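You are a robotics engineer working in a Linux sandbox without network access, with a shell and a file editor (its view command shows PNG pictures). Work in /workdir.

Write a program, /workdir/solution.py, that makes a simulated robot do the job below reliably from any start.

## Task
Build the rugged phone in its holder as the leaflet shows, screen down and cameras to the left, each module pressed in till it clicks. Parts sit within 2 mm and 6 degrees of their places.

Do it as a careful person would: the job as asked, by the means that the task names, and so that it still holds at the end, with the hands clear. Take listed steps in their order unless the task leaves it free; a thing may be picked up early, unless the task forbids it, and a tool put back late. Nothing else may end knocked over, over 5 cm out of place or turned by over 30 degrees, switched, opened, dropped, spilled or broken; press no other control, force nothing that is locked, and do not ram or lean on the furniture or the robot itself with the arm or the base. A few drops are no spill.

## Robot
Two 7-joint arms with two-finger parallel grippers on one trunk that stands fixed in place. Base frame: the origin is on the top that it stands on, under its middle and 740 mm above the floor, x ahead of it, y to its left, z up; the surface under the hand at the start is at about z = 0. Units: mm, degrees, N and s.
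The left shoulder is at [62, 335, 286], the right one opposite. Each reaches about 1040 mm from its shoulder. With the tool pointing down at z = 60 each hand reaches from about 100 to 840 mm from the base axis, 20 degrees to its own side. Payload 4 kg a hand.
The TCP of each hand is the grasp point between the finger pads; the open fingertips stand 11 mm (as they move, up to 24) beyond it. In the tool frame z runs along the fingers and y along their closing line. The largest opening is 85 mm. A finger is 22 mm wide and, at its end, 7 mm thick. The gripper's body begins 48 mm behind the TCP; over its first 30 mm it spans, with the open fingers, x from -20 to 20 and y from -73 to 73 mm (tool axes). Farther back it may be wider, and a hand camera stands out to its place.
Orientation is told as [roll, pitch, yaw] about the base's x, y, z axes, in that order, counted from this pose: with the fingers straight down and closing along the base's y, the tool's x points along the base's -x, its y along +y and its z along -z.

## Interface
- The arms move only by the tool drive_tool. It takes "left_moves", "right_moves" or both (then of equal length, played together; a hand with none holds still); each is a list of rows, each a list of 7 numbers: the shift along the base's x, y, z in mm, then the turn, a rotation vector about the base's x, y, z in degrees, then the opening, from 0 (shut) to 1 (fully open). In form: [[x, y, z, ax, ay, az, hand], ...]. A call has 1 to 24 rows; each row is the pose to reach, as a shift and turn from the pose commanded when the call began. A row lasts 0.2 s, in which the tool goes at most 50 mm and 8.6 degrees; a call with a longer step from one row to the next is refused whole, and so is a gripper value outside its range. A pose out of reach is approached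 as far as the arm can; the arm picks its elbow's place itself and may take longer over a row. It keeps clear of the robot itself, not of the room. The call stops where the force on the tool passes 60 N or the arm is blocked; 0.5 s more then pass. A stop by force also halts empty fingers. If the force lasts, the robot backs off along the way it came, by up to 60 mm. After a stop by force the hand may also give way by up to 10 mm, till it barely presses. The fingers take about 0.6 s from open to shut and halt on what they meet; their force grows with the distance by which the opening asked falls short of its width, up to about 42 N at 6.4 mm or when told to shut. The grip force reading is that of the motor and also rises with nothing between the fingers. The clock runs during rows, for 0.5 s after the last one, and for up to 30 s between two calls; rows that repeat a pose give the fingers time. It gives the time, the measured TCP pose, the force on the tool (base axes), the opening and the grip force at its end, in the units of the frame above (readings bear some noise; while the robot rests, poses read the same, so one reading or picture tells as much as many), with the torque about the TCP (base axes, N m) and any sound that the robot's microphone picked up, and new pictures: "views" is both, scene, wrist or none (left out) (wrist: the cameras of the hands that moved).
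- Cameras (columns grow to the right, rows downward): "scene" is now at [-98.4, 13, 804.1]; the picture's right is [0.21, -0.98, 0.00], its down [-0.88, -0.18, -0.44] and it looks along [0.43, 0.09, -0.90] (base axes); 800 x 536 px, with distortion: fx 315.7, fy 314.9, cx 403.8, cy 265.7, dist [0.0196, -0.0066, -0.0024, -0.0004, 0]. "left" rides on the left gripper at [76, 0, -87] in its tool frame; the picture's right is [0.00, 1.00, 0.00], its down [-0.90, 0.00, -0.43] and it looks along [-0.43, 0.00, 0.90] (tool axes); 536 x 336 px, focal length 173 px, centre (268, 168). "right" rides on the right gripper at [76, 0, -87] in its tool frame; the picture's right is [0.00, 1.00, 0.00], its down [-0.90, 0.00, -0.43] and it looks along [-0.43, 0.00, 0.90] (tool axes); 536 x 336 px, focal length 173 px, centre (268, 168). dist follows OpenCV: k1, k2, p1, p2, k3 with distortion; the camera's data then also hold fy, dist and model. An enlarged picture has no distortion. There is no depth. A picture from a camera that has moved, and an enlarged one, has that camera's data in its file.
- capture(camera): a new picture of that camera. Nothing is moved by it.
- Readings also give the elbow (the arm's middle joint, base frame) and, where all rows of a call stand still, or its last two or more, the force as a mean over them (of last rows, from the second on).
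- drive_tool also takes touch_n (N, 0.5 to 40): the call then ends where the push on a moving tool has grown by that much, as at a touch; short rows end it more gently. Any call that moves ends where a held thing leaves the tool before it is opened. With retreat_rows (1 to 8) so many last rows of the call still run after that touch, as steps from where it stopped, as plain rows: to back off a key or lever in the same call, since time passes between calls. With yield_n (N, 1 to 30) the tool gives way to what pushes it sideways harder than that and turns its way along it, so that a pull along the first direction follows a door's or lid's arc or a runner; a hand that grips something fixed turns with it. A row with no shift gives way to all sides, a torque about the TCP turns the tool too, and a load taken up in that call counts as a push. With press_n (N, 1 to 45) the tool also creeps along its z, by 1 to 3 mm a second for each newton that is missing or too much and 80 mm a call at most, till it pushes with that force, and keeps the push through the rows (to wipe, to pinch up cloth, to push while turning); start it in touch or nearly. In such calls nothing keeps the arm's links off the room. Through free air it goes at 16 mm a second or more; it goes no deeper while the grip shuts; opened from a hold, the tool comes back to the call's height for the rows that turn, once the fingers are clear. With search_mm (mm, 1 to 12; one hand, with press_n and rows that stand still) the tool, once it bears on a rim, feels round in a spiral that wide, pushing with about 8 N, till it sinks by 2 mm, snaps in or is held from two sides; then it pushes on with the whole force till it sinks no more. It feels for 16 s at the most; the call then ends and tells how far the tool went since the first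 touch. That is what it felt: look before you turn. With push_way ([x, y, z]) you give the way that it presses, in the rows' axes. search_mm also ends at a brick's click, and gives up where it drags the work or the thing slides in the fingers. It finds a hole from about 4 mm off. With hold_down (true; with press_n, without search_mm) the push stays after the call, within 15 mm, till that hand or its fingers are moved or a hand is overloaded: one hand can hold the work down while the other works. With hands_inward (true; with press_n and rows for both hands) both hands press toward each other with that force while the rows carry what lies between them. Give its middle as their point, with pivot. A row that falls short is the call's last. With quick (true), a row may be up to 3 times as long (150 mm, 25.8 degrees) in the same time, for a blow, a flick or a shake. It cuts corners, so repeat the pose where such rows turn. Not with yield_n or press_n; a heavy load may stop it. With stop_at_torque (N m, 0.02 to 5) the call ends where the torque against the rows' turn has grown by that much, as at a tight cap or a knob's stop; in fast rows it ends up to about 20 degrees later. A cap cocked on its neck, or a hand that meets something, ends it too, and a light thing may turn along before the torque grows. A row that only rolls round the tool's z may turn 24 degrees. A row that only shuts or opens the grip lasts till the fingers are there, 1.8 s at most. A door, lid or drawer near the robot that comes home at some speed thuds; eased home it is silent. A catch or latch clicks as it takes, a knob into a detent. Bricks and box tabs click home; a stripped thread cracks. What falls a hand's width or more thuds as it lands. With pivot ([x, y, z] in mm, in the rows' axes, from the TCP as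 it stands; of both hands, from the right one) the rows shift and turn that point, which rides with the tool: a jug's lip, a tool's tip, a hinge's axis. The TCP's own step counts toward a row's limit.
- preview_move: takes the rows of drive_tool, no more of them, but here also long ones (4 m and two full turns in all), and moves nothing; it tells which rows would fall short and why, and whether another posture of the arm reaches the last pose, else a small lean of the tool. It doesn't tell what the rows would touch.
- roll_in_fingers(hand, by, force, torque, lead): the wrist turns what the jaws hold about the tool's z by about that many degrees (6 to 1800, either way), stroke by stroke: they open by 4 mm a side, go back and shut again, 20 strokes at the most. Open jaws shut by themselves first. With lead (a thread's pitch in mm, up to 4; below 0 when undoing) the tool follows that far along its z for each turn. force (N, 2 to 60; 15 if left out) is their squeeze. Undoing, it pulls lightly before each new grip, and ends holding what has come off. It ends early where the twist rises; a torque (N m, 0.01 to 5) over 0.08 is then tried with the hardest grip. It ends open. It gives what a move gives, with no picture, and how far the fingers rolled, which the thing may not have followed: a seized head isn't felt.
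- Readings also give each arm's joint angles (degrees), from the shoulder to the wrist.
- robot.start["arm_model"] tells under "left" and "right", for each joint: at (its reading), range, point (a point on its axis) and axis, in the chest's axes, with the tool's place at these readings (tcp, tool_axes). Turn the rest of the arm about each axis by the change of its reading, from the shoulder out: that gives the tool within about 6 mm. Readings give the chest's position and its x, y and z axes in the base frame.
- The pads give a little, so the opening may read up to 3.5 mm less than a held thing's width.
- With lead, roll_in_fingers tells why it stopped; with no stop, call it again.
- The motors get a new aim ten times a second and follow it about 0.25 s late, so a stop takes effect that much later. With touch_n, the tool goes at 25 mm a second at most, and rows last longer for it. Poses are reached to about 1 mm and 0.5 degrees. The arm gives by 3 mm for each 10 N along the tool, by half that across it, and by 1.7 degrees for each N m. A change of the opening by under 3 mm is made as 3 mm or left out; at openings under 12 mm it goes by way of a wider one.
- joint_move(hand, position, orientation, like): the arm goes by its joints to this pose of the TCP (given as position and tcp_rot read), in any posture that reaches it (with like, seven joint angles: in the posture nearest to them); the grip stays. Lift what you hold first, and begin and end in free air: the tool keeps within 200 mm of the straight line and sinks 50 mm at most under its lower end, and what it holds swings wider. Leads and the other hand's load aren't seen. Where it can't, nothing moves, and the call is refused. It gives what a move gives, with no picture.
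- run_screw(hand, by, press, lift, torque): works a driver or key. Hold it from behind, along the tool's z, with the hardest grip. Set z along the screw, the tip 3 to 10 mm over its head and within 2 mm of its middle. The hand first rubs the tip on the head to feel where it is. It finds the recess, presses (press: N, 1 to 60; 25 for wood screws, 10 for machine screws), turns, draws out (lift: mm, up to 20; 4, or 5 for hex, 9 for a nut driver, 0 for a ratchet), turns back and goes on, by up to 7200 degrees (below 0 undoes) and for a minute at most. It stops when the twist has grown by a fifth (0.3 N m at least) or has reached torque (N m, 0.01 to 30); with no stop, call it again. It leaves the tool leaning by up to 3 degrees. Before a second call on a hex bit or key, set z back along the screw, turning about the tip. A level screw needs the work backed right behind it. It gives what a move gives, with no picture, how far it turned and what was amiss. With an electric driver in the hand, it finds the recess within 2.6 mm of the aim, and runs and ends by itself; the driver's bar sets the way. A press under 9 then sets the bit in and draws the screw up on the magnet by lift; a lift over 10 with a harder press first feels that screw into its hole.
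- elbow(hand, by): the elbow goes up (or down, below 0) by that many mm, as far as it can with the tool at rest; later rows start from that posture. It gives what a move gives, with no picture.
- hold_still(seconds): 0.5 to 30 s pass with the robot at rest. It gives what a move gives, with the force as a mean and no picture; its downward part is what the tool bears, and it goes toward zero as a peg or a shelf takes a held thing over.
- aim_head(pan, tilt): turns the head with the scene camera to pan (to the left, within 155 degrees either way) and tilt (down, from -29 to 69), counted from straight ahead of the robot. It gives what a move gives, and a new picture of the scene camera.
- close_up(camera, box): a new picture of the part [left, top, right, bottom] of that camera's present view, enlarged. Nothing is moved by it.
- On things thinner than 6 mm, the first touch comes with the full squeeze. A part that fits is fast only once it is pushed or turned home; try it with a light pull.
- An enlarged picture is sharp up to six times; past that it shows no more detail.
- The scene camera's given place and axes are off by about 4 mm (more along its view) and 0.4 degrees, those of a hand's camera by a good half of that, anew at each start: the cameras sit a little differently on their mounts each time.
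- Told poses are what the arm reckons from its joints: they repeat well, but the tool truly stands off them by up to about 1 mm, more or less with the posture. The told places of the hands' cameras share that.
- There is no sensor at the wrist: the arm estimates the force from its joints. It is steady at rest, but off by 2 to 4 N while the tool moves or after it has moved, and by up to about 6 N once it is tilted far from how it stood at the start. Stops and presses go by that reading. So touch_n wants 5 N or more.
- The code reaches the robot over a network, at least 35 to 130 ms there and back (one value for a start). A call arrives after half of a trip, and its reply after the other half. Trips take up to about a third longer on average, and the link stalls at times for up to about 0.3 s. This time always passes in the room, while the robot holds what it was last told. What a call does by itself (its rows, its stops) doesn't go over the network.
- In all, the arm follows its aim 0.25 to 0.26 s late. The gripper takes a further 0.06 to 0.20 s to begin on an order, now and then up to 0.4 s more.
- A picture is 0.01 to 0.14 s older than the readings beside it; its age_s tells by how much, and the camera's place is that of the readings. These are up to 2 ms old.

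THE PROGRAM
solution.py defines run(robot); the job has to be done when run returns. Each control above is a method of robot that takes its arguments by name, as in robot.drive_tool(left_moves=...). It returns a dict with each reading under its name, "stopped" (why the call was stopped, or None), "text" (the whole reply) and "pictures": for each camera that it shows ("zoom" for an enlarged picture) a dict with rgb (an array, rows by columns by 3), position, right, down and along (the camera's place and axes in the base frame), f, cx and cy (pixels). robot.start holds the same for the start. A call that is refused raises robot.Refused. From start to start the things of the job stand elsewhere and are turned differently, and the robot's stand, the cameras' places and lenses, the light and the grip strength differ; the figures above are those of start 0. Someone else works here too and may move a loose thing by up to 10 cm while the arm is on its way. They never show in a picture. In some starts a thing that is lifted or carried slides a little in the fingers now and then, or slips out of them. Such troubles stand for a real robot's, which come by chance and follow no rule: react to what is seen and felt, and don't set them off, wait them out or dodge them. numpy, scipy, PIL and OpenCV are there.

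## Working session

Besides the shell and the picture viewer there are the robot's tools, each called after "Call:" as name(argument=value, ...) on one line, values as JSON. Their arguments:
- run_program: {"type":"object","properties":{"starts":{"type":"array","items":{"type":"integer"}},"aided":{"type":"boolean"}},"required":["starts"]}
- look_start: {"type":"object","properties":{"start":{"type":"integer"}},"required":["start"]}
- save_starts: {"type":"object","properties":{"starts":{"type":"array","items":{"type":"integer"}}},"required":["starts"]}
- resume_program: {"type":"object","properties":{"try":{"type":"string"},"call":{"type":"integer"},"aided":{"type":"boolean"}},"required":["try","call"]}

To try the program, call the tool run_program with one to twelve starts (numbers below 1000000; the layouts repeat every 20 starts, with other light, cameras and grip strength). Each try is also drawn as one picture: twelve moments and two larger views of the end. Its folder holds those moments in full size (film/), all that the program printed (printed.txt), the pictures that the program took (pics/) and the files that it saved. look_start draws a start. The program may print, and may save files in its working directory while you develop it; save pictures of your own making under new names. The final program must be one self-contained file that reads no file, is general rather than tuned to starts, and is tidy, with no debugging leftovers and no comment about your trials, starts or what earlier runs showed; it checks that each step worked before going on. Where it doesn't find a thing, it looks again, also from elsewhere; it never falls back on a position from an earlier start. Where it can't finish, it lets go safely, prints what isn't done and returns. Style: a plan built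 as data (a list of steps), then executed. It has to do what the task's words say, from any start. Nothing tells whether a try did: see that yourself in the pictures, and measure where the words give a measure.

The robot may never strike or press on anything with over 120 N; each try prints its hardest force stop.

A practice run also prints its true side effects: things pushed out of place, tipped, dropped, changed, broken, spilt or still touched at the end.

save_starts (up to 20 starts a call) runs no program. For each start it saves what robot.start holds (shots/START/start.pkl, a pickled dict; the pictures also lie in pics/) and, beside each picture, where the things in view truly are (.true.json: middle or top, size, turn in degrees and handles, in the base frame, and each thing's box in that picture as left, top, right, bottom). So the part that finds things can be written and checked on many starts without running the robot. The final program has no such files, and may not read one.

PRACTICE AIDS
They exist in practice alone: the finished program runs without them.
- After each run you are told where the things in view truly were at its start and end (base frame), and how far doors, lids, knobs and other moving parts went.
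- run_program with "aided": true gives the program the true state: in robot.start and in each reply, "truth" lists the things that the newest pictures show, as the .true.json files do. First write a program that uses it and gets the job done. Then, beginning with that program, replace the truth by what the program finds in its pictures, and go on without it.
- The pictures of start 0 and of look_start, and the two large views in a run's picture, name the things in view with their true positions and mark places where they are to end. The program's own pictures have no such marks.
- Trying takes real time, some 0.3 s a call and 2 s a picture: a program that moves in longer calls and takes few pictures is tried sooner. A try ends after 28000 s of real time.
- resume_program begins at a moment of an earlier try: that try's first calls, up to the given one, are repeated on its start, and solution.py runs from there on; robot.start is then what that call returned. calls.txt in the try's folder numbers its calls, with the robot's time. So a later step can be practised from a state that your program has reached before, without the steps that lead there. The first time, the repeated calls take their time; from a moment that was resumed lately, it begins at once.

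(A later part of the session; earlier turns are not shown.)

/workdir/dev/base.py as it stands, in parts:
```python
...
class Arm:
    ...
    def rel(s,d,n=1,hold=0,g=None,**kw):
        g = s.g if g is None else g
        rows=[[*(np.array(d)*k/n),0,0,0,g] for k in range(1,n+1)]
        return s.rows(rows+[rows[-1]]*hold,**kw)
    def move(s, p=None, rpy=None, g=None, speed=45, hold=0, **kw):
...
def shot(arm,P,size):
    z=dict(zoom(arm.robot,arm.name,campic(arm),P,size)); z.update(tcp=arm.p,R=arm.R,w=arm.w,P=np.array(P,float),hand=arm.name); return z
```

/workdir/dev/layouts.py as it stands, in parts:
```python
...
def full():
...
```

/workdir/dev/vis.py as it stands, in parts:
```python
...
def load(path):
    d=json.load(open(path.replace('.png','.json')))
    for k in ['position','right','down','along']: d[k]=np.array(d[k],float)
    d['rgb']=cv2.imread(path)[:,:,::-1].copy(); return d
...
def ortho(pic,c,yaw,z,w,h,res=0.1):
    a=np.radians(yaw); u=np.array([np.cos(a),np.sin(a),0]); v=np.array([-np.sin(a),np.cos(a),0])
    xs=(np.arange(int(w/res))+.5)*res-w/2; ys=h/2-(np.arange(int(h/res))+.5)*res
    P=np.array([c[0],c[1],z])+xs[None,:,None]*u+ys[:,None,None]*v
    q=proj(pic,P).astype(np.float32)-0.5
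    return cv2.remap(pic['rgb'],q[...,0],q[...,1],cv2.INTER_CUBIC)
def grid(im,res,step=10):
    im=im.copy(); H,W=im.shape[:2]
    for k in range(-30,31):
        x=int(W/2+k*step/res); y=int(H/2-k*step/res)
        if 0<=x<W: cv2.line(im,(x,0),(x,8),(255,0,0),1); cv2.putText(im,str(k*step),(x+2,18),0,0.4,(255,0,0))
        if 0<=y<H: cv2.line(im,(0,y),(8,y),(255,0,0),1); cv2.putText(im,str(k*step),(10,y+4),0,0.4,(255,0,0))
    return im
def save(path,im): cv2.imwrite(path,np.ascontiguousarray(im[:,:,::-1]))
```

Call:
run_program(starts=[0])

```text
start 0: the program ran to its end; ended at 78 s after 80 calls; force stops 0; side effects: none; picture: runs/005_start0/film.png
truly, at the start (base frame, mm): screen frame middle [247.0, -41.0, 16.0], turned -91.0 degrees; antenna block middle [302.0, 216.0, 16.0], turned -111.0 degrees; main board middle [304.0, -188.0, 16.0], turned -88.0 degrees; charge board middle [314.0, 267.0, 16.0], turned -99.0 degrees; loudspeaker middle [157.0, 144.0, 16.0], turned -102.0 degrees; copper shield middle [290.0, 165.0, 15.0], turned -106.0 degrees; card module middle [169.0, 195.0, 15.0], turned -98.0 degrees; large camera middle [241.0, 231.0, 17.0], turned -105.0 degrees; medium camera middle [193.0, 296.0, 16.0], turned -111.0 degrees; small camera middle [277.0, 115.0, 16.0], turned -103.0 degrees; phone cell middle [220.0, -189.0, 17.0], turned -90.0 degrees; charging coil middle [218.0, -265.0, 14.0], turned -87.0 degrees; red power link middle [228.0, 174.0, 17.0], turned -104.0 degrees; orange bridge ribbon middle [298.0, -292.0, 17.0], turned -91.0 degrees; green back cover middle [460.0, -107.0, 7.0], turned -91.0 degrees; camera window middle [233.0, -327.0, 15.0], turned -85.0 degrees
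truly, at the end (base frame, mm): screen frame middle [247.0, -41.0, 16.0], turned -91.0 degrees; antenna block middle [302.0, 216.0, 16.0], turned -111.0 degrees; main board middle [304.0, -188.0, 16.0], turned -88.0 degrees; charge board middle [314.0, 267.0, 16.0], turned -99.0 degrees; loudspeaker middle [157.0, 144.0, 16.0], turned -102.0 degrees; copper shield middle [290.0, 165.0, 15.0], turned -106.0 degrees; card module middle [169.0, 195.0, 15.0], turned -98.0 degrees; large camera middle [241.0, 231.0, 17.0], turned -105.0 degrees; medium camera middle [193.0, 296.0, 16.0], turned -111.0 degrees; small camera middle [277.0, 115.0, 16.0], turned -103.0 degrees; phone cell middle [220.0, -189.0, 17.0], turned -90.0 degrees; charging coil middle [218.0, -265.0, 14.0], turned -87.0 degrees; red power link middle [228.0, 174.0, 17.0], turned -104.0 degrees; orange bridge ribbon middle [298.0, -292.0, 17.0], turned -91.0 degrees; green back cover middle [460.0, -107.0, 7.0], turned -91.0 degrees; camera window middle [233.0, -327.0, 15.0], turned -85.0 degrees
 0.1 None
touch0.6 60.9 [420.4 200.6  20.6] [0.0, 0.0, 0.0] [0.8 0.7 0.3] 50.8 0.0 stopped in row 8 (left hand): the force on the tool changed by as much as was asked; the commanded pose now lies on the row's line, as far along as the tool got
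   held 62.0 [420.4 200.6  20.7] [0.0, 0.0, 0.0] [0.8 0.6 0.1] 50.8 0.1 None
touch0.76 66.6 [420.3 200.4  17.5] [0.0, 0.0, 0.0] [0.  0.5 0.4] 64.8 0.1 stopped in row 10 (left hand): the force on the tool changed by as much as was asked; the commanded pose now lies on the row's line, as far along as the tool got
   held 67.7 [420.3 200.4  17.5] [0.0, -0.1, 0.0] [-0.1  0.9  0.1] 64.8 0.7 None
touch1 72.9 [420.5 199.7  10.9] [0.0, -0.1, 0.0] [-0.1 -0.3  1.1] 85.3 0.4 stopped in row 13 (left hand): the force on the tool changed by as much as was asked; the commanded pose now lies on the row's line, as far along as the tool got
   held 74.0 [420.5 199.8  10.9] [0.0, -0.1, 0.0] [ 0.1 -0.2  0.9] 84.8 0.2 None
time_s: 77.3
left_position: [259.9, 249.7, 80.4]
left_tcp_rot: [0.0, -0.1, 0.0]
left_wrist_force: [1.2, -0.2, -0.5]
left_ft_torque: [0.0, 0.24, 0.09]
left_opening: 84.8
left_finger_force: 0.1
left_joint angles: [1.4, 18.6, -24.7, 145.2, 23.8, 19.3, 132.4]
left_elbow: [190.9, 333.0, 686.1]
left hand out of reach, approached as far as the arm can: row 2 (row 2: joint 4 at its end (1 is at the shoulder); short by 27.0 mm and 0.0 degrees)
right_position: [400.5, -399.2, 200.0]
right_tcp_rot: [0.1, 0.1, 0.0]
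right_wrist_force: [0.1, 0.0, 1.1]
right_ft_torque: [-0.29, -0.12, 0.05]
right_opening: 85.3
right_finger_force: 0.2
right_joint angles: [-65.3, 41.1, -85.9, 111.8, 43.8, 71.2, 143.4]
right_elbow: [164.1, -581.8, 606.8]
left joints allow a turn about the tool's z of: [130.0, -320.0]
chest position: [0.2, -0.1, 286.0]
chest axes: [[1.0, 0.0, 0.0], [0.0, 1.0, 0.0], [0.0, 0.0, 1.0]]
head pan, tilt: [11.9, 63.6]
after 78.1 [260.  249.6  80.3] [0.0, -0.1, 0.0] [ 1.3  0.3 -0.5] 84.8 0.1 None
{'stopped': None, 'text': 'left hand would fall short: row 1 (row 1: joint 4 at its end (1 is at the shoulder); short by 58.0 mm and 0.0 degrees; no clear posture reaches the last pose from here; it does with the tool turned by [0.0, 15.0, 0.0] degrees about the base axes)', 'left hand would fall short': 'row 1 (row 1: joint 4 at its end (1 is at the shoulder); short by 58.0 mm and 0.0 degrees; no clear posture reaches the last pose from here; it does with the tool turned by [0.0, 15.0, 0.0] degrees about the base axes)', 'pictures': {}}
```

```bash
cd /workdir; cat runs/005_start0/printed.txt
```

```text
arr 4.0 [419.9 200.8  79.6] [-0.1, 0.0, 0.0] [ 0.9  0.5 -0.3] 85.3 0.1 None
still 4.8 [420.3 200.3  80.1] [0.0, 0.0, 0.0] [ 1.2  0.6 -0.4] 85.3 0.1 None
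still 5.5 [420.2 200.3  80. ] [0.0, 0.0, 0.0] [ 1.   0.9 -0.2] 85.3 0.1 None
still 6.3 [420.2 200.3  80. ] [0.0, 0.0, 0.0] [ 1.1  0.8 -0.3] 85.3 0.0 None
[0.2, 0, 0] 7.1 [420.2 200.3  80. ] [0.0, 0.0, 0.0] [ 1.1  0.9 -0.3] 85.3 0.0 None
[0.2, 0, 0] 7.8 [420.2 200.3  80. ] [0.0, 0.0, 0.0] [ 1.   0.7 -0.4] 85.3 0.1 None
[0.2, 0, 0] 8.6 [420.2 200.3  80. ] [0.0, 0.0, 0.0] [ 1.   0.7 -0.4] 85.3 0.1 None
[0.2, 0, 0] 9.4 [421.1 200.5  80.3] [0.0, 0.0, 0.0] [0.5 0.9 0.1] 85.3 0.1 None
[-0.2, 0, 0] 10.1 [420.9 200.4  80.1] [0.0, 0.0, 0.0] [0.5 0.9 0. ] 85.3 0.1 None
[-0.2, 0, 0] 10.9 [419.8 200.1  80.3] [0.0, 0.0, 0.0] [0.2 0.5 0.7] 85.3 0.2 None
[-0.2, 0, 0] 11.6 [419.9 200.2  80.4] [0.0, 0.0, 0.0] [0.4 0.6 0.5] 85.3 0.1 None
[-0.2, 0, 0] 12.4 [419.9 200.2  80.3] [0.0, 0.0, 0.0] [0.4 0.7 0.6] 85.3 0.1 None
[0, 0.3, 0] 13.2 [419.9 200.2  80.3] [0.0, 0.0, 0.0] [0.4 0.8 0.7] 85.3 0.0 None
[0, 0.3, 0] 13.9 [419.6 201.2  79.9] [0.0, 0.0, 0.0] [0.5 0.4 0.6] 85.3 0.0 None
[0, 0.3, 0] 14.7 [419.9 200.3  80. ] [0.0, 0.0, 0.0] [0.2 0.7 0.7] 85.3 0.0 None
[0, -0.3, 0] 15.4 [419.8 200.4  80. ] [0.0, 0.0, 0.0] [0.2 0.6 0.7] 85.3 0.1 None
[0, -0.3, 0] 16.2 [419.8 200.4  80. ] [0.0, 0.0, 0.0] [0.3 0.4 0.6] 85.3 0.1 None
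[0, -0.3, 0] 17.0 [419.8 200.4  80. ] [0.0, 0.0, 0.0] [0.5 0.5 0.5] 85.3 0.0 None
[0, 0, -0.3] 17.7 [419.8 200.4  80. ] [0.0, 0.0, 0.0] [0.4 0.6 0.8] 85.3 0.0 None
[0, 0, -0.3] 18.5 [419.8 200.5  79. ] [0.0, 0.0, 0.0] [0.7 0.2 0.8] 85.3 0.0 None
[0, 0, -0.3] 19.2 [419.7 200.6  78.9] [0.0, 0.0, 0.0] [0.9 0.1 1.2] 85.3 0.1 None
[0, 0, 0.3] 20.0 [419.7 200.6  79. ] [0.0, 0.0, 0.0] [1.  0.1 1.3] 85.3 0.1 None
[0, 0, 0.3] 20.8 [419.8 200.5  79.9] [0.0, 0.0, 0.0] [1.1 0.6 1.4] 85.3 0.1 None
[0, 0, 0.3] 21.5 [419.8 200.5  79.8] [0.0, 0.0, 0.0] [0.9 0.5 1.1] 85.3 0.0 None
[0, 0, -10] 22.3 [419.6 199.7  69.5] [0.0, 0.1, 0.0] [1.8 1.  1.9] 85.3 0.2 None
[10, 0, 0] 23.0 [430.  200.3  69.9] [0.0, 0.0, 0.0] [1.  0.2 1.2] 85.3 0.0 None
[-10, 0, 0] 23.8 [419.7 199.5  69.7] [0.0, -0.1, -0.1] [0.8 0.9 0.5] 85.3 0.1 None
[0, 10, 0] 24.6 [419.8 209.9  69.7] [-0.1, 0.0, 0.0] [0.7 0.9 0.3] 85.3 0.0 None
[0, -10, 0] 25.3 [419.6 200.2  69.9] [0.1, 0.0, 0.0] [0.1 0.5 0.7] 85.3 0.0 None
[0, 0, 10] 26.1 [420.2 200.1  80. ] [0.0, 0.0, 0.0] [1.1 1.9 0.7] 85.3 0.0 None
g1 27.2 [420.1 200.2  79.8] [0.0, 0.0, 0.0] [1.3 1.7 0.9] 85.3 0.0 None
g0.8 28.7 [420.1 200.2  79.8] [0.0, 0.0, 0.0] [1.3 1.4 0.9] 68.5 0.1 None
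g0.6 30.1 [420.  200.2  79.7] [0.0, 0.0, 0.0] [1.1 1.6 1. ] 51.2 0.1 None
g0.4 31.5 [420.  200.2  79.7] [0.0, 0.0, 0.0] [0.9 1.7 1. ] 34.4 0.1 None
g0.25 33.0 [420.  200.2  79.7] [0.0, 0.0, 0.0] [0.9 1.6 1. ] 21.1 0.1 None
g0.15 34.4 [420.  200.2  79.6] [0.0, 0.0, 0.0] [1.1 1.6 1. ] 12.5 0.0 None
g0.1 35.6 [420.  200.2  79.6] [0.0, 0.0, 0.0] [1.1 1.7 1. ] 8.8 0.1 None
g0.05 37.4 [420.  200.2  79.5] [0.0, 0.0, 0.0] [1.2 1.5 1.1] 3.2 0.1 None
g0 38.6 [420.  200.2  79.5] [0.0, 0.0, 0.0] [1.1 1.8 0.7] 0.0 34.3 None
touch0 42.2 [419.7 199.9  23.9] [0.0, 0.0, 0.0] [0.2 1.2 1.8] 0.0 33.9 stopped in row 6 (left hand): the force on the tool changed by as much as was asked; the commanded pose now lies on the row's line, as far along as the tool got
   held 43.2 [419.9 200.   23.9] [0.0, 0.0, 0.0] [0.3 1.2 1.4] 0.0 33.8 None
time_s: 42.2
left_position: [419.7, 199.9, 23.9]
left_tcp_rot: [0.0, 0.0, 0.0]
left_wrist_force: [0.2, 1.2, 1.8]
left_ft_torque: [-0.12, 0.19, 0.2]
left_opening: 0.0
left_finger_force: 33.9
left_joint angles: [10.9, 38.2, -12.2, 118.4, 17.9, 25.1, 143.2]
left_elbow: [315.9, 286.1, 616.9]
right_position: [400.5, -399.2, 200.0]
right_tcp_rot: [0.1, 0.1, -0.1]
right_wrist_force: [0.0, 0.1, 1.0]
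right_ft_torque: [-0.28, -0.12, 0.04]
right_opening: 85.3
right_finger_force: 0.0
right_joint angles: [-65.3, 41.1, -85.9, 111.7, 43.8, 71.2, 143.4]
right_elbow: [164.1, -581.8, 606.8]
left joints allow a turn about the tool's z of: [80.0, -360.0]
chest position: [0.2, -0.1, 286.0]
chest axes: [[1.0, 0.0, 0.0], [0.0, 1.0, 0.0], [0.0, 0.0, 1.0]]
head pan, tilt: [11.9, 63.6]
stopped in row 6 (left hand): the force on the tool changed by as much as was asked; the commanded pose now lies on the row's line, as far along as the tool got
   push 44.4 [419.9 200.   23.8] [0.0, 0.0, 0.0] [-0.5  1.6  6.2] 0.0 33.5 None
   push 45.6 [419.9 200.   23.8] [0.0, 0.0, 0.0] [-1.6  2.1 10.9] 0.0 33.4 None
   push 46.7 [419.9 200.   23.8] [0.0, 0.0, 0.0] [-2.7  2.4 15.7] 0.0 34.2 None
touch0.15 50.6 [419.3 200.1  24. ] [0.0, 0.0, 0.0] [-0.2  1.2  1. ] 12.7 0.1 stopped in row 6 (left hand): the force on the tool changed by as much as was asked; the commanded pose now lies on the row's line, as far along as the tool got
   held 51.7 [419.3 200.2  24. ] [0.0, 0.0, 0.0] [-0.1  1.3  0.7] 12.7 0.1 None
touch0.3 55.5 [419.8 200.4  23.8] [0.0, 0.0, 0.0] [0.4 1.4 1.8] 26.0 0.1 stopped in row 6 (left hand): the force on the tool changed by as much as was asked; the commanded pose now lies on the row's line, as far along as the tool got
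   held 56.6 [419.7 200.5  23.8] [0.0, 0.0, 0.0] [0.2 1.6 1.4] 26.0 0.1 None
touch0.6 60.9 [420.4 200.6  20.6] [0.0, 0.0, 0.0] [0.8 0.7 0.3] 50.8 0.0 stopped in row 8 (left hand): the force on the tool changed by as much as was asked; the commanded pose now lies on the row's line, as far along as the tool got
   held 62.0 [420.4 200.6  20.7] [0.0, 0.0, 0.0] [0.8 0.6 0.1] 50.8 0.1 None
touch0.76 66.6 [420.3 200.4  17.5] [0.0, 0.0, 0.0] [0.  0.5 0.4] 64.8 0.1 stopped in row 10 (left hand): the force on the tool changed by as much as was asked; the commanded pose now lies on the row's line, as far along as the tool got
   held 67.7 [420.3 200.4  17.5] [0.0, -0.1, 0.0] [-0.1  0.9  0.1] 64.8 0.7 None
touch1 72.9 [420.5 199.7  10.9] [0.0, -0.1, 0.0] [-0.1 -0.3  1.1] 85.3 0.4 stopped in row 13 (left hand): the force on the tool changed by as much as was asked; the commanded pose now lies on the row's line, as far along as the tool got
   held 74.0 [420.5 199.8  10.9] [0.0, -0.1, 0.0] [ 0.1 -0.2  0.9] 84.8 0.2 None
time_s: 77.3
left_position: [259.9, 249.7, 80.4]
left_tcp_rot: [0.0, -0.1, 0.0]
left_wrist_force: [1.2, -0.2, -0.5]
left_ft_torque: [0.0, 0.24, 0.09]
left_opening: 84.8
left_finger_force: 0.1
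left_joint angles: [1.4, 18.6, -24.7, 145.2, 23.8, 19.3, 132.4]
left_elbow: [190.9, 333.0, 686.1]
left hand out of reach, approached as far as the arm can: row 2 (row 2: joint 4 at its end (1 is at the shoulder); short by 27.0 mm and 0.0 degrees)
right_position: [400.5, -399.2, 200.0]
right_tcp_rot: [0.1, 0.1, 0.0]
right_wrist_force: [0.1, 0.0, 1.1]
right_ft_torque: [-0.29, -0.12, 0.05]
right_opening: 85.3
right_finger_force: 0.2
right_joint angles: [-65.3, 41.1, -85.9, 111.8, 43.8, 71.2, 143.4]
right_elbow: [164.1, -581.8, 606.8]
left joints allow a turn about the tool's z of: [130.0, -320.0]
chest position: [0.2, -0.1, 286.0]
chest axes: [[1.0, 0.0, 0.0], [0.0, 1.0, 0.0], [0.0, 0.0, 1.0]]
head pan, tilt: [11.9, 63.6]
after 78.1 [260.  249.6  80.3] [0.0, -0.1, 0.0] [ 1.3  0.3 -0.5] 84.8 0.1 None
{'stopped': None, 'text': 'left hand would fall short: row 1 (row 1: joint 4 at its end (1 is at the shoulder); short by 58.0 mm and 0.0 degrees; no clear posture reaches the last pose from here; it does with the tool turned by [0.0, 15.0, 0.0] degrees about the base axes)', 'left hand would fall short': 'row 1 (row 1: joint 4 at its end (1 is at the shoulder); short by 58.0 mm and 0.0 degrees; no clear posture reaches the last pose from here; it does with the tool turned by [0.0, 15.0, 0.0] degrees about the base axes)', 'pictures': {}}
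```

```bash
cd /workdir; cat >> dev/vis.py <<'EOF'
import pickle
def mont(ims,cols,fn,names=None,scale=1):
    o=[]
    H=max(i.shape[0] for i in ims);W=max(i.shape[1] for i in ims)
    for k,im in enumerate(ims):
        b=np.zeros((H,W,3),np.uint8); b[:im.shape[0],:im.shape[1]]=im if im.ndim==3 else im[...,None]
        if scale!=1: b=cv2.resize(b,None,fx=scale,fy=scale,interpolation=cv2.INTER_AREA if scale<1 else cv2.INTER_CUBIC)
        if names: cv2.putText(b,str(names[k]),(5,b.shape[0]-6),0,0.5,(255,0,0))
        o.append(b)
    while len(o)%cols: o.append(o[0]*0)
    save(fn,np.vstack([np.hstack(o[i:i+cols]) for i in range(0,len(o),cols)]))
EOF
python3 - <<'EOF'
import sys; sys.path.insert(0,'/workdir/dev')
from vis import *
S=pickle.load(open('runs/005_start0/fingers.pkl','rb'))
mont([S[k]['rgb'] for k in S],3,'pics/a.png',list(S))
EOF
```

```text
(no output)
```

View /workdir/pics/a.png

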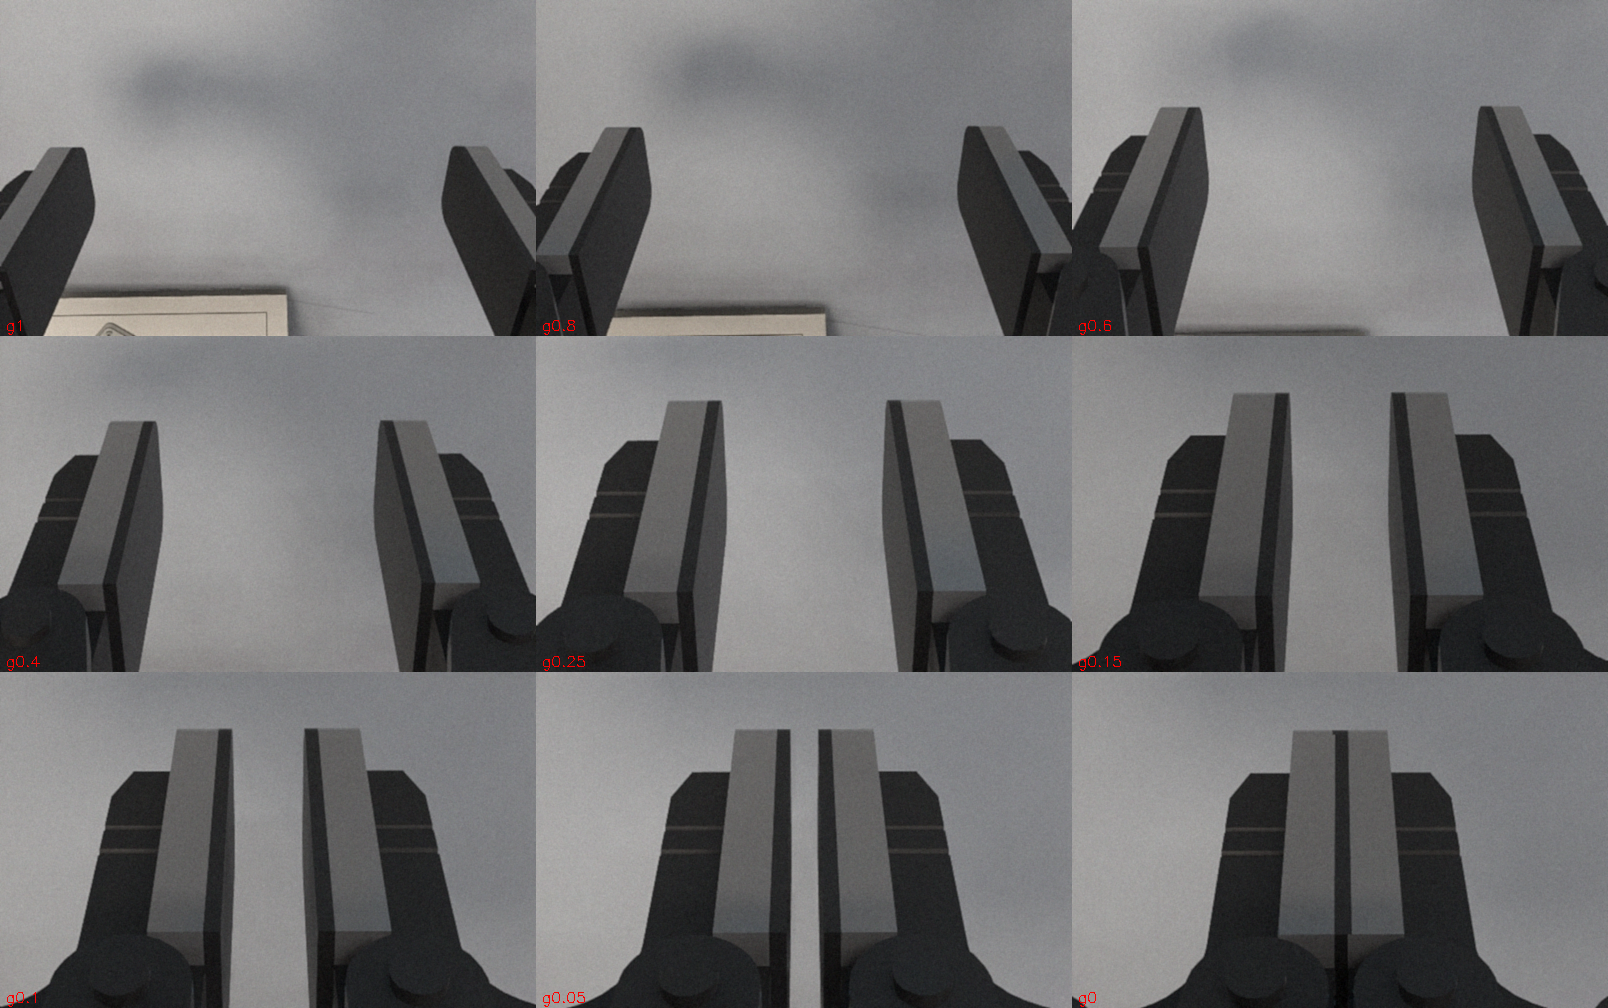

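```bash
cd /workdir; python3 - <<'EOF'
import sys; sys.path.insert(0,'/workdir/dev')
from vis import *
from layouts import *
T=full()
for s in (15,3):
    print({n:list(np.round(v,1)) for n,v in T[s].items()}.__repr__().replace('np.float64',''))
ims=[];nm=[]
for s in range(20):
    for c in ('left','right'):
        p=load(f'shots/{s}/pics/000_{c}.png'); ims.append(p['rgb'][170:270,120:240]); nm.append(f'{s}{c[0]}')
mont(ims,8,'pics/a.png',nm,scale=1.6)
p=load('shots/15/pics/000_scene.png')
save('pics/b.png',grid(ortho(p,(350,0),-90,16,900,500,1),1,50))
EOF
```

```text
{'screen frame': [(256.0), (85.0), (-94.0)], 'vibration coin motor': [(359.9), (270.3), (-99.0)], 'earpiece': [(425.5), (317.7), (-101.4)], 'antenna block': [(483.4), (261.2), (-101.2)], 'main board': [(400.1), (-192.2), (-116.8)], 'charge board': [(487.2), (313.0), (-89.9)], 'loudspeaker': [(352.1), (166.6), (-92.8)], 'copper shield': [(479.7), (209.3), (-96.2)], 'card module': [(355.9), (218.4), (-88.7)], 'large camera': [(421.6), (265.6), (-95.4)], 'medium camera': [(363.5), (322.1), (-101.6)], 'phone cell': [(325.8), (-153.3), (-118.4)], 'charging coil': [(287.0), (-218.8), (-115.4)], 'red power link': [(417.3), (207.9), (-94.6)], 'orange bridge ribbon': [(345.1), (-280.6), (-119.4)], 'green back cover': [(473.0), (10.0), (-103.0)], 'fingerprint reader': [(413.6), (162.0), (-100.0)], 'small camera': [(475.8), (157.4), (-93.9)], 'camera window': [(270.9), (-280.2), (-113.4)], 'orange finger grip': [(391.0), (-304.8), (-116.6)]}
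{'screen frame': [(186.0), (244.0), (-81.0)], 'vibration coin motor': [(309.3), (474.4), (-86.4)], 'earpiece': [(363.1), (534.8), (-88.9)], 'antenna block': [(431.8), (492.2), (-88.6)], 'main board': [(289.7), (-32.0), (-118.4)], 'charge board': [(424.3), (543.6), (-77.4)], 'loudspeaker': [(324.2), (371.4), (-80.2)], 'copper shield': [(439.5), (440.7), (-83.7)], 'card module': [(316.7), (422.8), (-76.2)], 'large camera': [(370.6), (483.1), (-82.8)], 'medium camera': [(301.6), (525.7), (-89.1)], 'small camera': [(447.0), (389.3), (-81.4)], 'phone cell': [(216.4), (9.1), (-120.0)], 'charging coil': [(175.8), (-55.3), (-117.1)], 'red power link': [(378.9), (425.8), (-82.0)], 'orange bridge ribbon': [(232.1), (-118.8), (-121.1)], 'fingerprint reader': [(385.3), (380.2), (-87.5)], 'camera window': [(157.9), (-116.2), (-115.0)], 'orange finger grip': [(277.2), (-144.2), (-118.3)]}
```

View /workdir/pics/a.png

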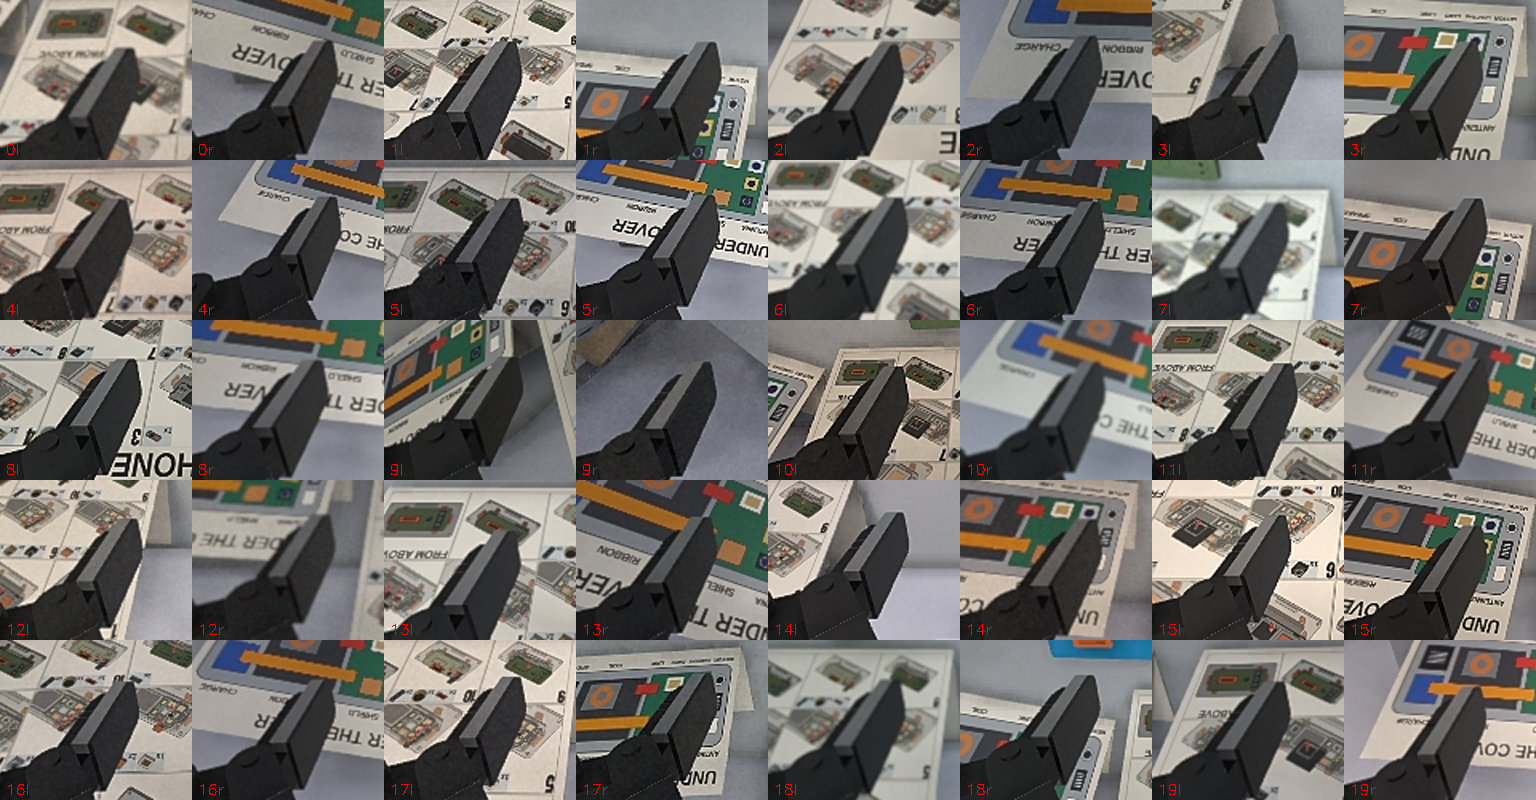

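View /workdir/pics/b.png

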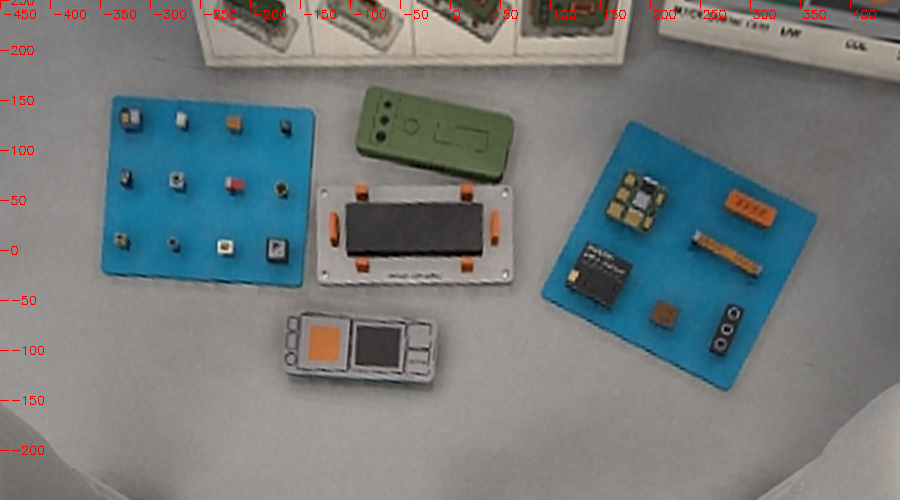

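```bash
cd /workdir; cat dev/base.py > solution.py; cat >> solution.py <<'EOF'
T={'motor': [359.9,270.3,-99.0], 'ear': [425.5,317.7,-101.4], 'antenna': [483.4,261.2,-101.2], 'charge': [487.2,313.0,-89.9], 'speaker': [352.1,166.6,-92.8], 'shield': [479.7,209.3,-96.2], 'card': [355.9,218.4,-88.7], 'large': [421.6,265.6,-95.4], 'medium': [363.5,322.1,-101.6], 'link': [417.3,207.9,-94.6],'reader': [413.6,162.0,-100.0], 'small': [475.8,157.4,-93.9]}
U={'board': [400.1,-192.2,-116.8],'cell': [325.8,-153.3,-118.4], 'coil': [287.0,-218.8,-115.4], 'ribbon': [345.1,-280.6,-119.4], 'window': [270.9,-280.2,-113.4], 'grip': [391.0,-304.8,-116.6]}
def run(robot):
    L=Arm(robot,'left'); R=Arm(robot,'right')
    out={}
    def rec(k,s): out.setdefault(k,[]).append(s)
    def views(a,name,P,size,yaws,z=42,g=1,offs=(0,)):
        for yaw in yaws:
            for off in offs:
                t=np.radians(yaw)
                a.move([P[0]+off*np.cos(t),P[1]+off*np.sin(t),z],rpy=[0,0,yaw],g=g,hold=2)
                rec(name,shot(a,P,size))
    for a,p in ((R,[330,-420,100]),(L,[330,450,100])):
        a.move(p,rpy=[0,0,0])
        for g in (1,.5,.15):
            a.rel([0,0,0],g=g,hold=2); rec('fingers_'+a.name,shot(a,a.p+[0,0,-8],max(60,g*85+55)))
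    for n,p in T.items():
        views(L,n,[p[0],p[1],18],50,(-65,0,65),z=48,g=.6)
    for n,p in T.items():
        if p[0]<430: views(L,n,[p[0],p[1],18],50,(0,),z=48,g=.6,offs=(50,))
    c=np.array([256,85]);u=np.array([np.cos(np.radians(-94)),np.sin(np.radians(-94))])
    for k in (-50,0,50):
        p=c+k*u
        views(L,'frame',[*p,17],105,(-80,0,80),z=42)
        views(L,'frame',[*p,17],115,(0,),z=42,offs=(50,))
    for k in (-66,66):
        p=c+k*u
        views(L,'frame',[*p,17],50,(-80,80),z=42)
    for k in (-60,60):
        views(L,'holder',[370,36-k,17],135,(-80,0,80),z=50)
    c=np.array([473,10]);u=np.array([np.cos(np.radians(-103)),np.sin(np.radians(-103))])
    for k in (-45,30):
        p=c+k*u
        views(L,'cover',[*p,13],110,(-50,0,50),z=50)
    L.move([330,450,150],rpy=[0,0,0])
    for n,p in U.items():
        size={'board':85,'cell':85,'coil':50,'ribbon':95,'window':80,'grip':70}[n]
        views(R,n,[p[0],p[1],17],size,(-100,-27,50),z=42)
        views(R,n,[p[0],p[1],17],size*1.15,(-27,),z=42,offs=(50,))
    for y in (-100,50):
        views(R,'board',[394,-175,17],50,(y,),z=42); views(R,'board',[406,-209,17],50,(y,),z=42)
    views(R,'frame_r',[256,85,17],150,(-30,30,90),z=60)
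    pickle.dump(out,open('survey.pkl','wb'))
EOF
```

```text
(no output)
```

Call:
run_program(starts=[15])

```text
start 15: the program ran to its end; ended at 334 s after 221 calls; force stops 0; side effects: none; picture: runs/006_start15/film.png
truly, at the start (base frame, mm): screen frame middle [256.0, 85.0, 16.0], turned -94.0 degrees; vibration coin motor middle [360.0, 270.0, 15.0], turned -99.0 degrees; earpiece middle [425.0, 318.0, 16.0], turned -101.0 degrees; antenna block middle [483.0, 261.0, 16.0], turned -101.0 degrees; main board middle [400.0, -192.0, 16.0], turned -117.0 degrees; charge board middle [487.0, 313.0, 16.0], turned -90.0 degrees; loudspeaker middle [352.0, 167.0, 16.0], turned -93.0 degrees; copper shield middle [480.0, 209.0, 15.0], turned -96.0 degrees; card module middle [356.0, 218.0, 15.0], turned -89.0 degrees; large camera middle [422.0, 266.0, 17.0], turned -95.0 degrees; medium camera middle [364.0, 322.0, 16.0], turned -102.0 degrees; phone cell middle [326.0, -153.0, 17.0], turned -118.0 degrees; charging coil middle [287.0, -219.0, 14.0], turned -115.0 degrees; red power link middle [417.0, 208.0, 17.0], turned -95.0 degrees; orange bridge ribbon middle [345.0, -281.0, 17.0], turned -119.0 degrees; green back cover middle [473.0, 10.0, 7.0], turned -103.0 degrees
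truly, at the end (base frame, mm): screen frame middle [256.0, 85.0, 16.0], turned -94.0 degrees; vibration coin motor middle [360.0, 270.0, 15.0], turned -99.0 degrees; earpiece middle [425.0, 318.0, 16.0], turned -101.0 degrees; antenna block middle [483.0, 261.0, 16.0], turned -101.0 degrees; main board middle [400.0, -192.0, 16.0], turned -117.0 degrees; charge board middle [487.0, 313.0, 16.0], turned -90.0 degrees; loudspeaker middle [352.0, 167.0, 16.0], turned -93.0 degrees; copper shield middle [480.0, 209.0, 15.0], turned -96.0 degrees; card module middle [356.0, 218.0, 15.0], turned -89.0 degrees; large camera middle [422.0, 266.0, 17.0], turned -95.0 degrees; medium camera middle [364.0, 322.0, 16.0], turned -102.0 degrees; small camera middle [476.0, 158.0, 16.0], turned -94.0 degrees; phone cell middle [326.0, -153.0, 17.0], turned -118.0 degrees; charging coil middle [287.0, -219.0, 14.0], turned -115.0 degrees; red power link middle [417.0, 208.0, 17.0], turned -95.0 degrees; orange bridge ribbon middle [345.0, -281.0, 17.0], turned -119.0 degrees
```

```bash
cd /workdir; cat runs/006_start15/printed.txt; python3 - <<'EOF'
import sys; sys.path.insert(0,'/workdir/dev')
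from vis import *
S=pickle.load(open('runs/006_start15/survey.pkl','rb'))
print({k:len(v) for k,v in S.items()})
for k in ['fingers_left','frame']:
  for p in S[k]: print(p['tcp'],p['w'],p['R'].T@(p['position']-p['tcp']),p['R'].T@p['along'],p['R'].T@p['right'],p['f'],p['cx'],p['cy'])
mont([p['rgb'] for p in S['fingers_left']+S['frame'][:3]+S['frame'][12:]+S['holder'][:2]],3,'pics/a.png')
EOF
```

```text
{'fingers_right': 3, 'fingers_left': 3, 'motor': 4, 'ear': 4, 'antenna': 3, 'charge': 3, 'speaker': 4, 'shield': 3, 'card': 4, 'large': 4, 'medium': 4, 'link': 4, 'reader': 4, 'small': 3, 'frame': 16, 'holder': 6, 'cover': 6, 'board': 8, 'cell': 4, 'coil': 4, 'ribbon': 4, 'window': 4, 'grip': 4, 'frame_r': 3}
[329.7 449.9  99.6] 85.0 [ 75.3   0.6 -87.7] [-4.308e-01  1.000e-04  9.025e-01] [ 1.e-04  1.e+00 -1.e-04] 453.5 268.0 61.2
[329.7 449.9  99.6] 42.9 [ 75.3   0.6 -87.7] [-4.308e-01  1.000e-04  9.025e-01] [ 1.e-04  1.e+00 -2.e-04] 651.6 268.0 14.7
[329.7 449.9  99.6] 12.9 [ 75.3   0.6 -87.7] [-4.308e-01  2.000e-04  9.025e-01] [ 1.e-04  1.e+00 -2.e-04] 936.6 268.0 -52.5
[259.6 135.3  42.3] 85.0 [ 75.2679661    0.42973077 -87.66326831] [-4.30260606e-01  1.41462349e-04  9.02707389e-01] [9.74479210e-04 9.99960685e-01 2.96600240e-04] 684.8 269.0 62.3
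[260.  135.3  41.3] 85.0 [ 75.45266639   0.2094856  -87.86894361] [-4.30071372e-01 -6.19965482e-04  9.02853217e-01] [3.04961642e-04 1.00001001e+00 7.55191375e-04] 678.4 269.8 63.7
[259.2 134.5  42.9] 85.0 [ 75.26458555   0.29260894 -87.66325651] [-4.30228095e-01  5.98385330e-04  9.02807277e-01] [ 6.11665919e-04  1.00000543e+00 -4.02137562e-04] 688.0 269.0 63.4
[309.6 134.9  41.8] 85.0 [ 75.35921451   0.19454184 -87.5078336 ] [-4.30731137e-01 -5.49814382e-04  9.02464495e-01] [9.75900859e-04 1.00000998e+00 1.11449344e-03] 523.5 267.7 282.6
[256.2  85.   41.8] 85.0 [ 75.24125619   0.29652036 -87.53145402] [-4.30739655e-01  8.42244039e-04  9.02453157e-01] [ 9.72563798e-04  9.99960685e-01 -5.01698207e-04] 681.9 269.0 62.9
[255.9  84.8  41.8] 85.0 [ 75.45436186   0.35225797 -87.46779516] [-4.30209122e-01  4.28924725e-04  9.02765139e-01] [ 5.73555111e-04  1.00003175e+00 -2.62880887e-04] 682.4 267.6 62.1
[255.9  85.1  41.9] 85.0 [ 75.34452931   0.42013741 -87.26439932] [-4.30748106e-01  4.02345543e-04  9.02409761e-01] [ 4.62271488e-04  1.00001394e+00 -3.46958330e-04] 682.4 268.4 63.6
[305.5  84.7  42.4] 85.0 [ 75.14879972   0.36337932 -87.4330936 ] [-4.29630858e-01 -9.51515046e-05  9.03057056e-01] [4.51961915e-04 1.00000792e+00 3.08539800e-04] 525.9 266.6 281.5
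[252.9  35.7  42. ] 85.0 [ 75.30636096   0.22706109 -87.63766566] [-4.30213751e-01 -1.60649804e-04  9.02703773e-01] [4.45254519e-04 1.00007082e+00 3.01556065e-04] 684.4 270.4 60.4
[252.9  34.7  42. ] 85.0 [ 75.5          0.45271578 -87.49934313] [-4.30400000e-01  1.24664028e-04  9.02601592e-01] [7.00000000e-04 1.00000127e+00 1.45330803e-04] 682.4 266.0 64.8
[251.9  34.9  41.6] 85.0 [ 74.90721698   0.24601089 -87.40056249] [-4.30524058e-01  5.19005009e-04  9.02600469e-01] [ 3.58906587e-04  1.00003131e+00 -3.45383530e-04] 681.6 270.6 60.8
[302.5  35.1  42.4] 85.0 [ 75.40608181   0.16892538 -87.43731635] [-0.43005282  0.00104508  0.90280434] [ 1.24706687e-03  9.99999350e-01 -4.95649944e-04] 525.9 268.3 283.3
[260.9 151.   41.6] 85.0 [ 75.33689818   0.32100532 -87.76308295] [-4.31111339e-01  2.99751936e-04  9.02312254e-01] [-1.88450643e-04  1.00006822e+00 -3.53908077e-04] 1035.8 270.7 7.2
[260.6 150.9  41.7] 85.0 [ 75.45965414   0.36814511 -87.76471424] [-0.43068577  0.00094537  0.9025086 ] [-2.45308273e-04  9.99939028e-01 -1.04436298e-03] 1035.8 267.7 8.4
[250.8  19.2  42.3] 85.0 [ 75.30601189   0.37984272 -87.53713665] [-4.30283319e-01  3.83849335e-04  9.02805576e-01] [-3.84197295e-05  9.99986316e-01 -4.54843724e-04] 1035.0 263.8 8.5
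[252.2  19.2  42.3] 85.0 [ 75.40929027   0.3643403  -87.33124411] [-4.30756405e-01  7.90248686e-04  9.02555940e-01] [ 1.21036407e-04  9.99971632e-01 -8.54937657e-04] 1035.8 262.3 11.4
```

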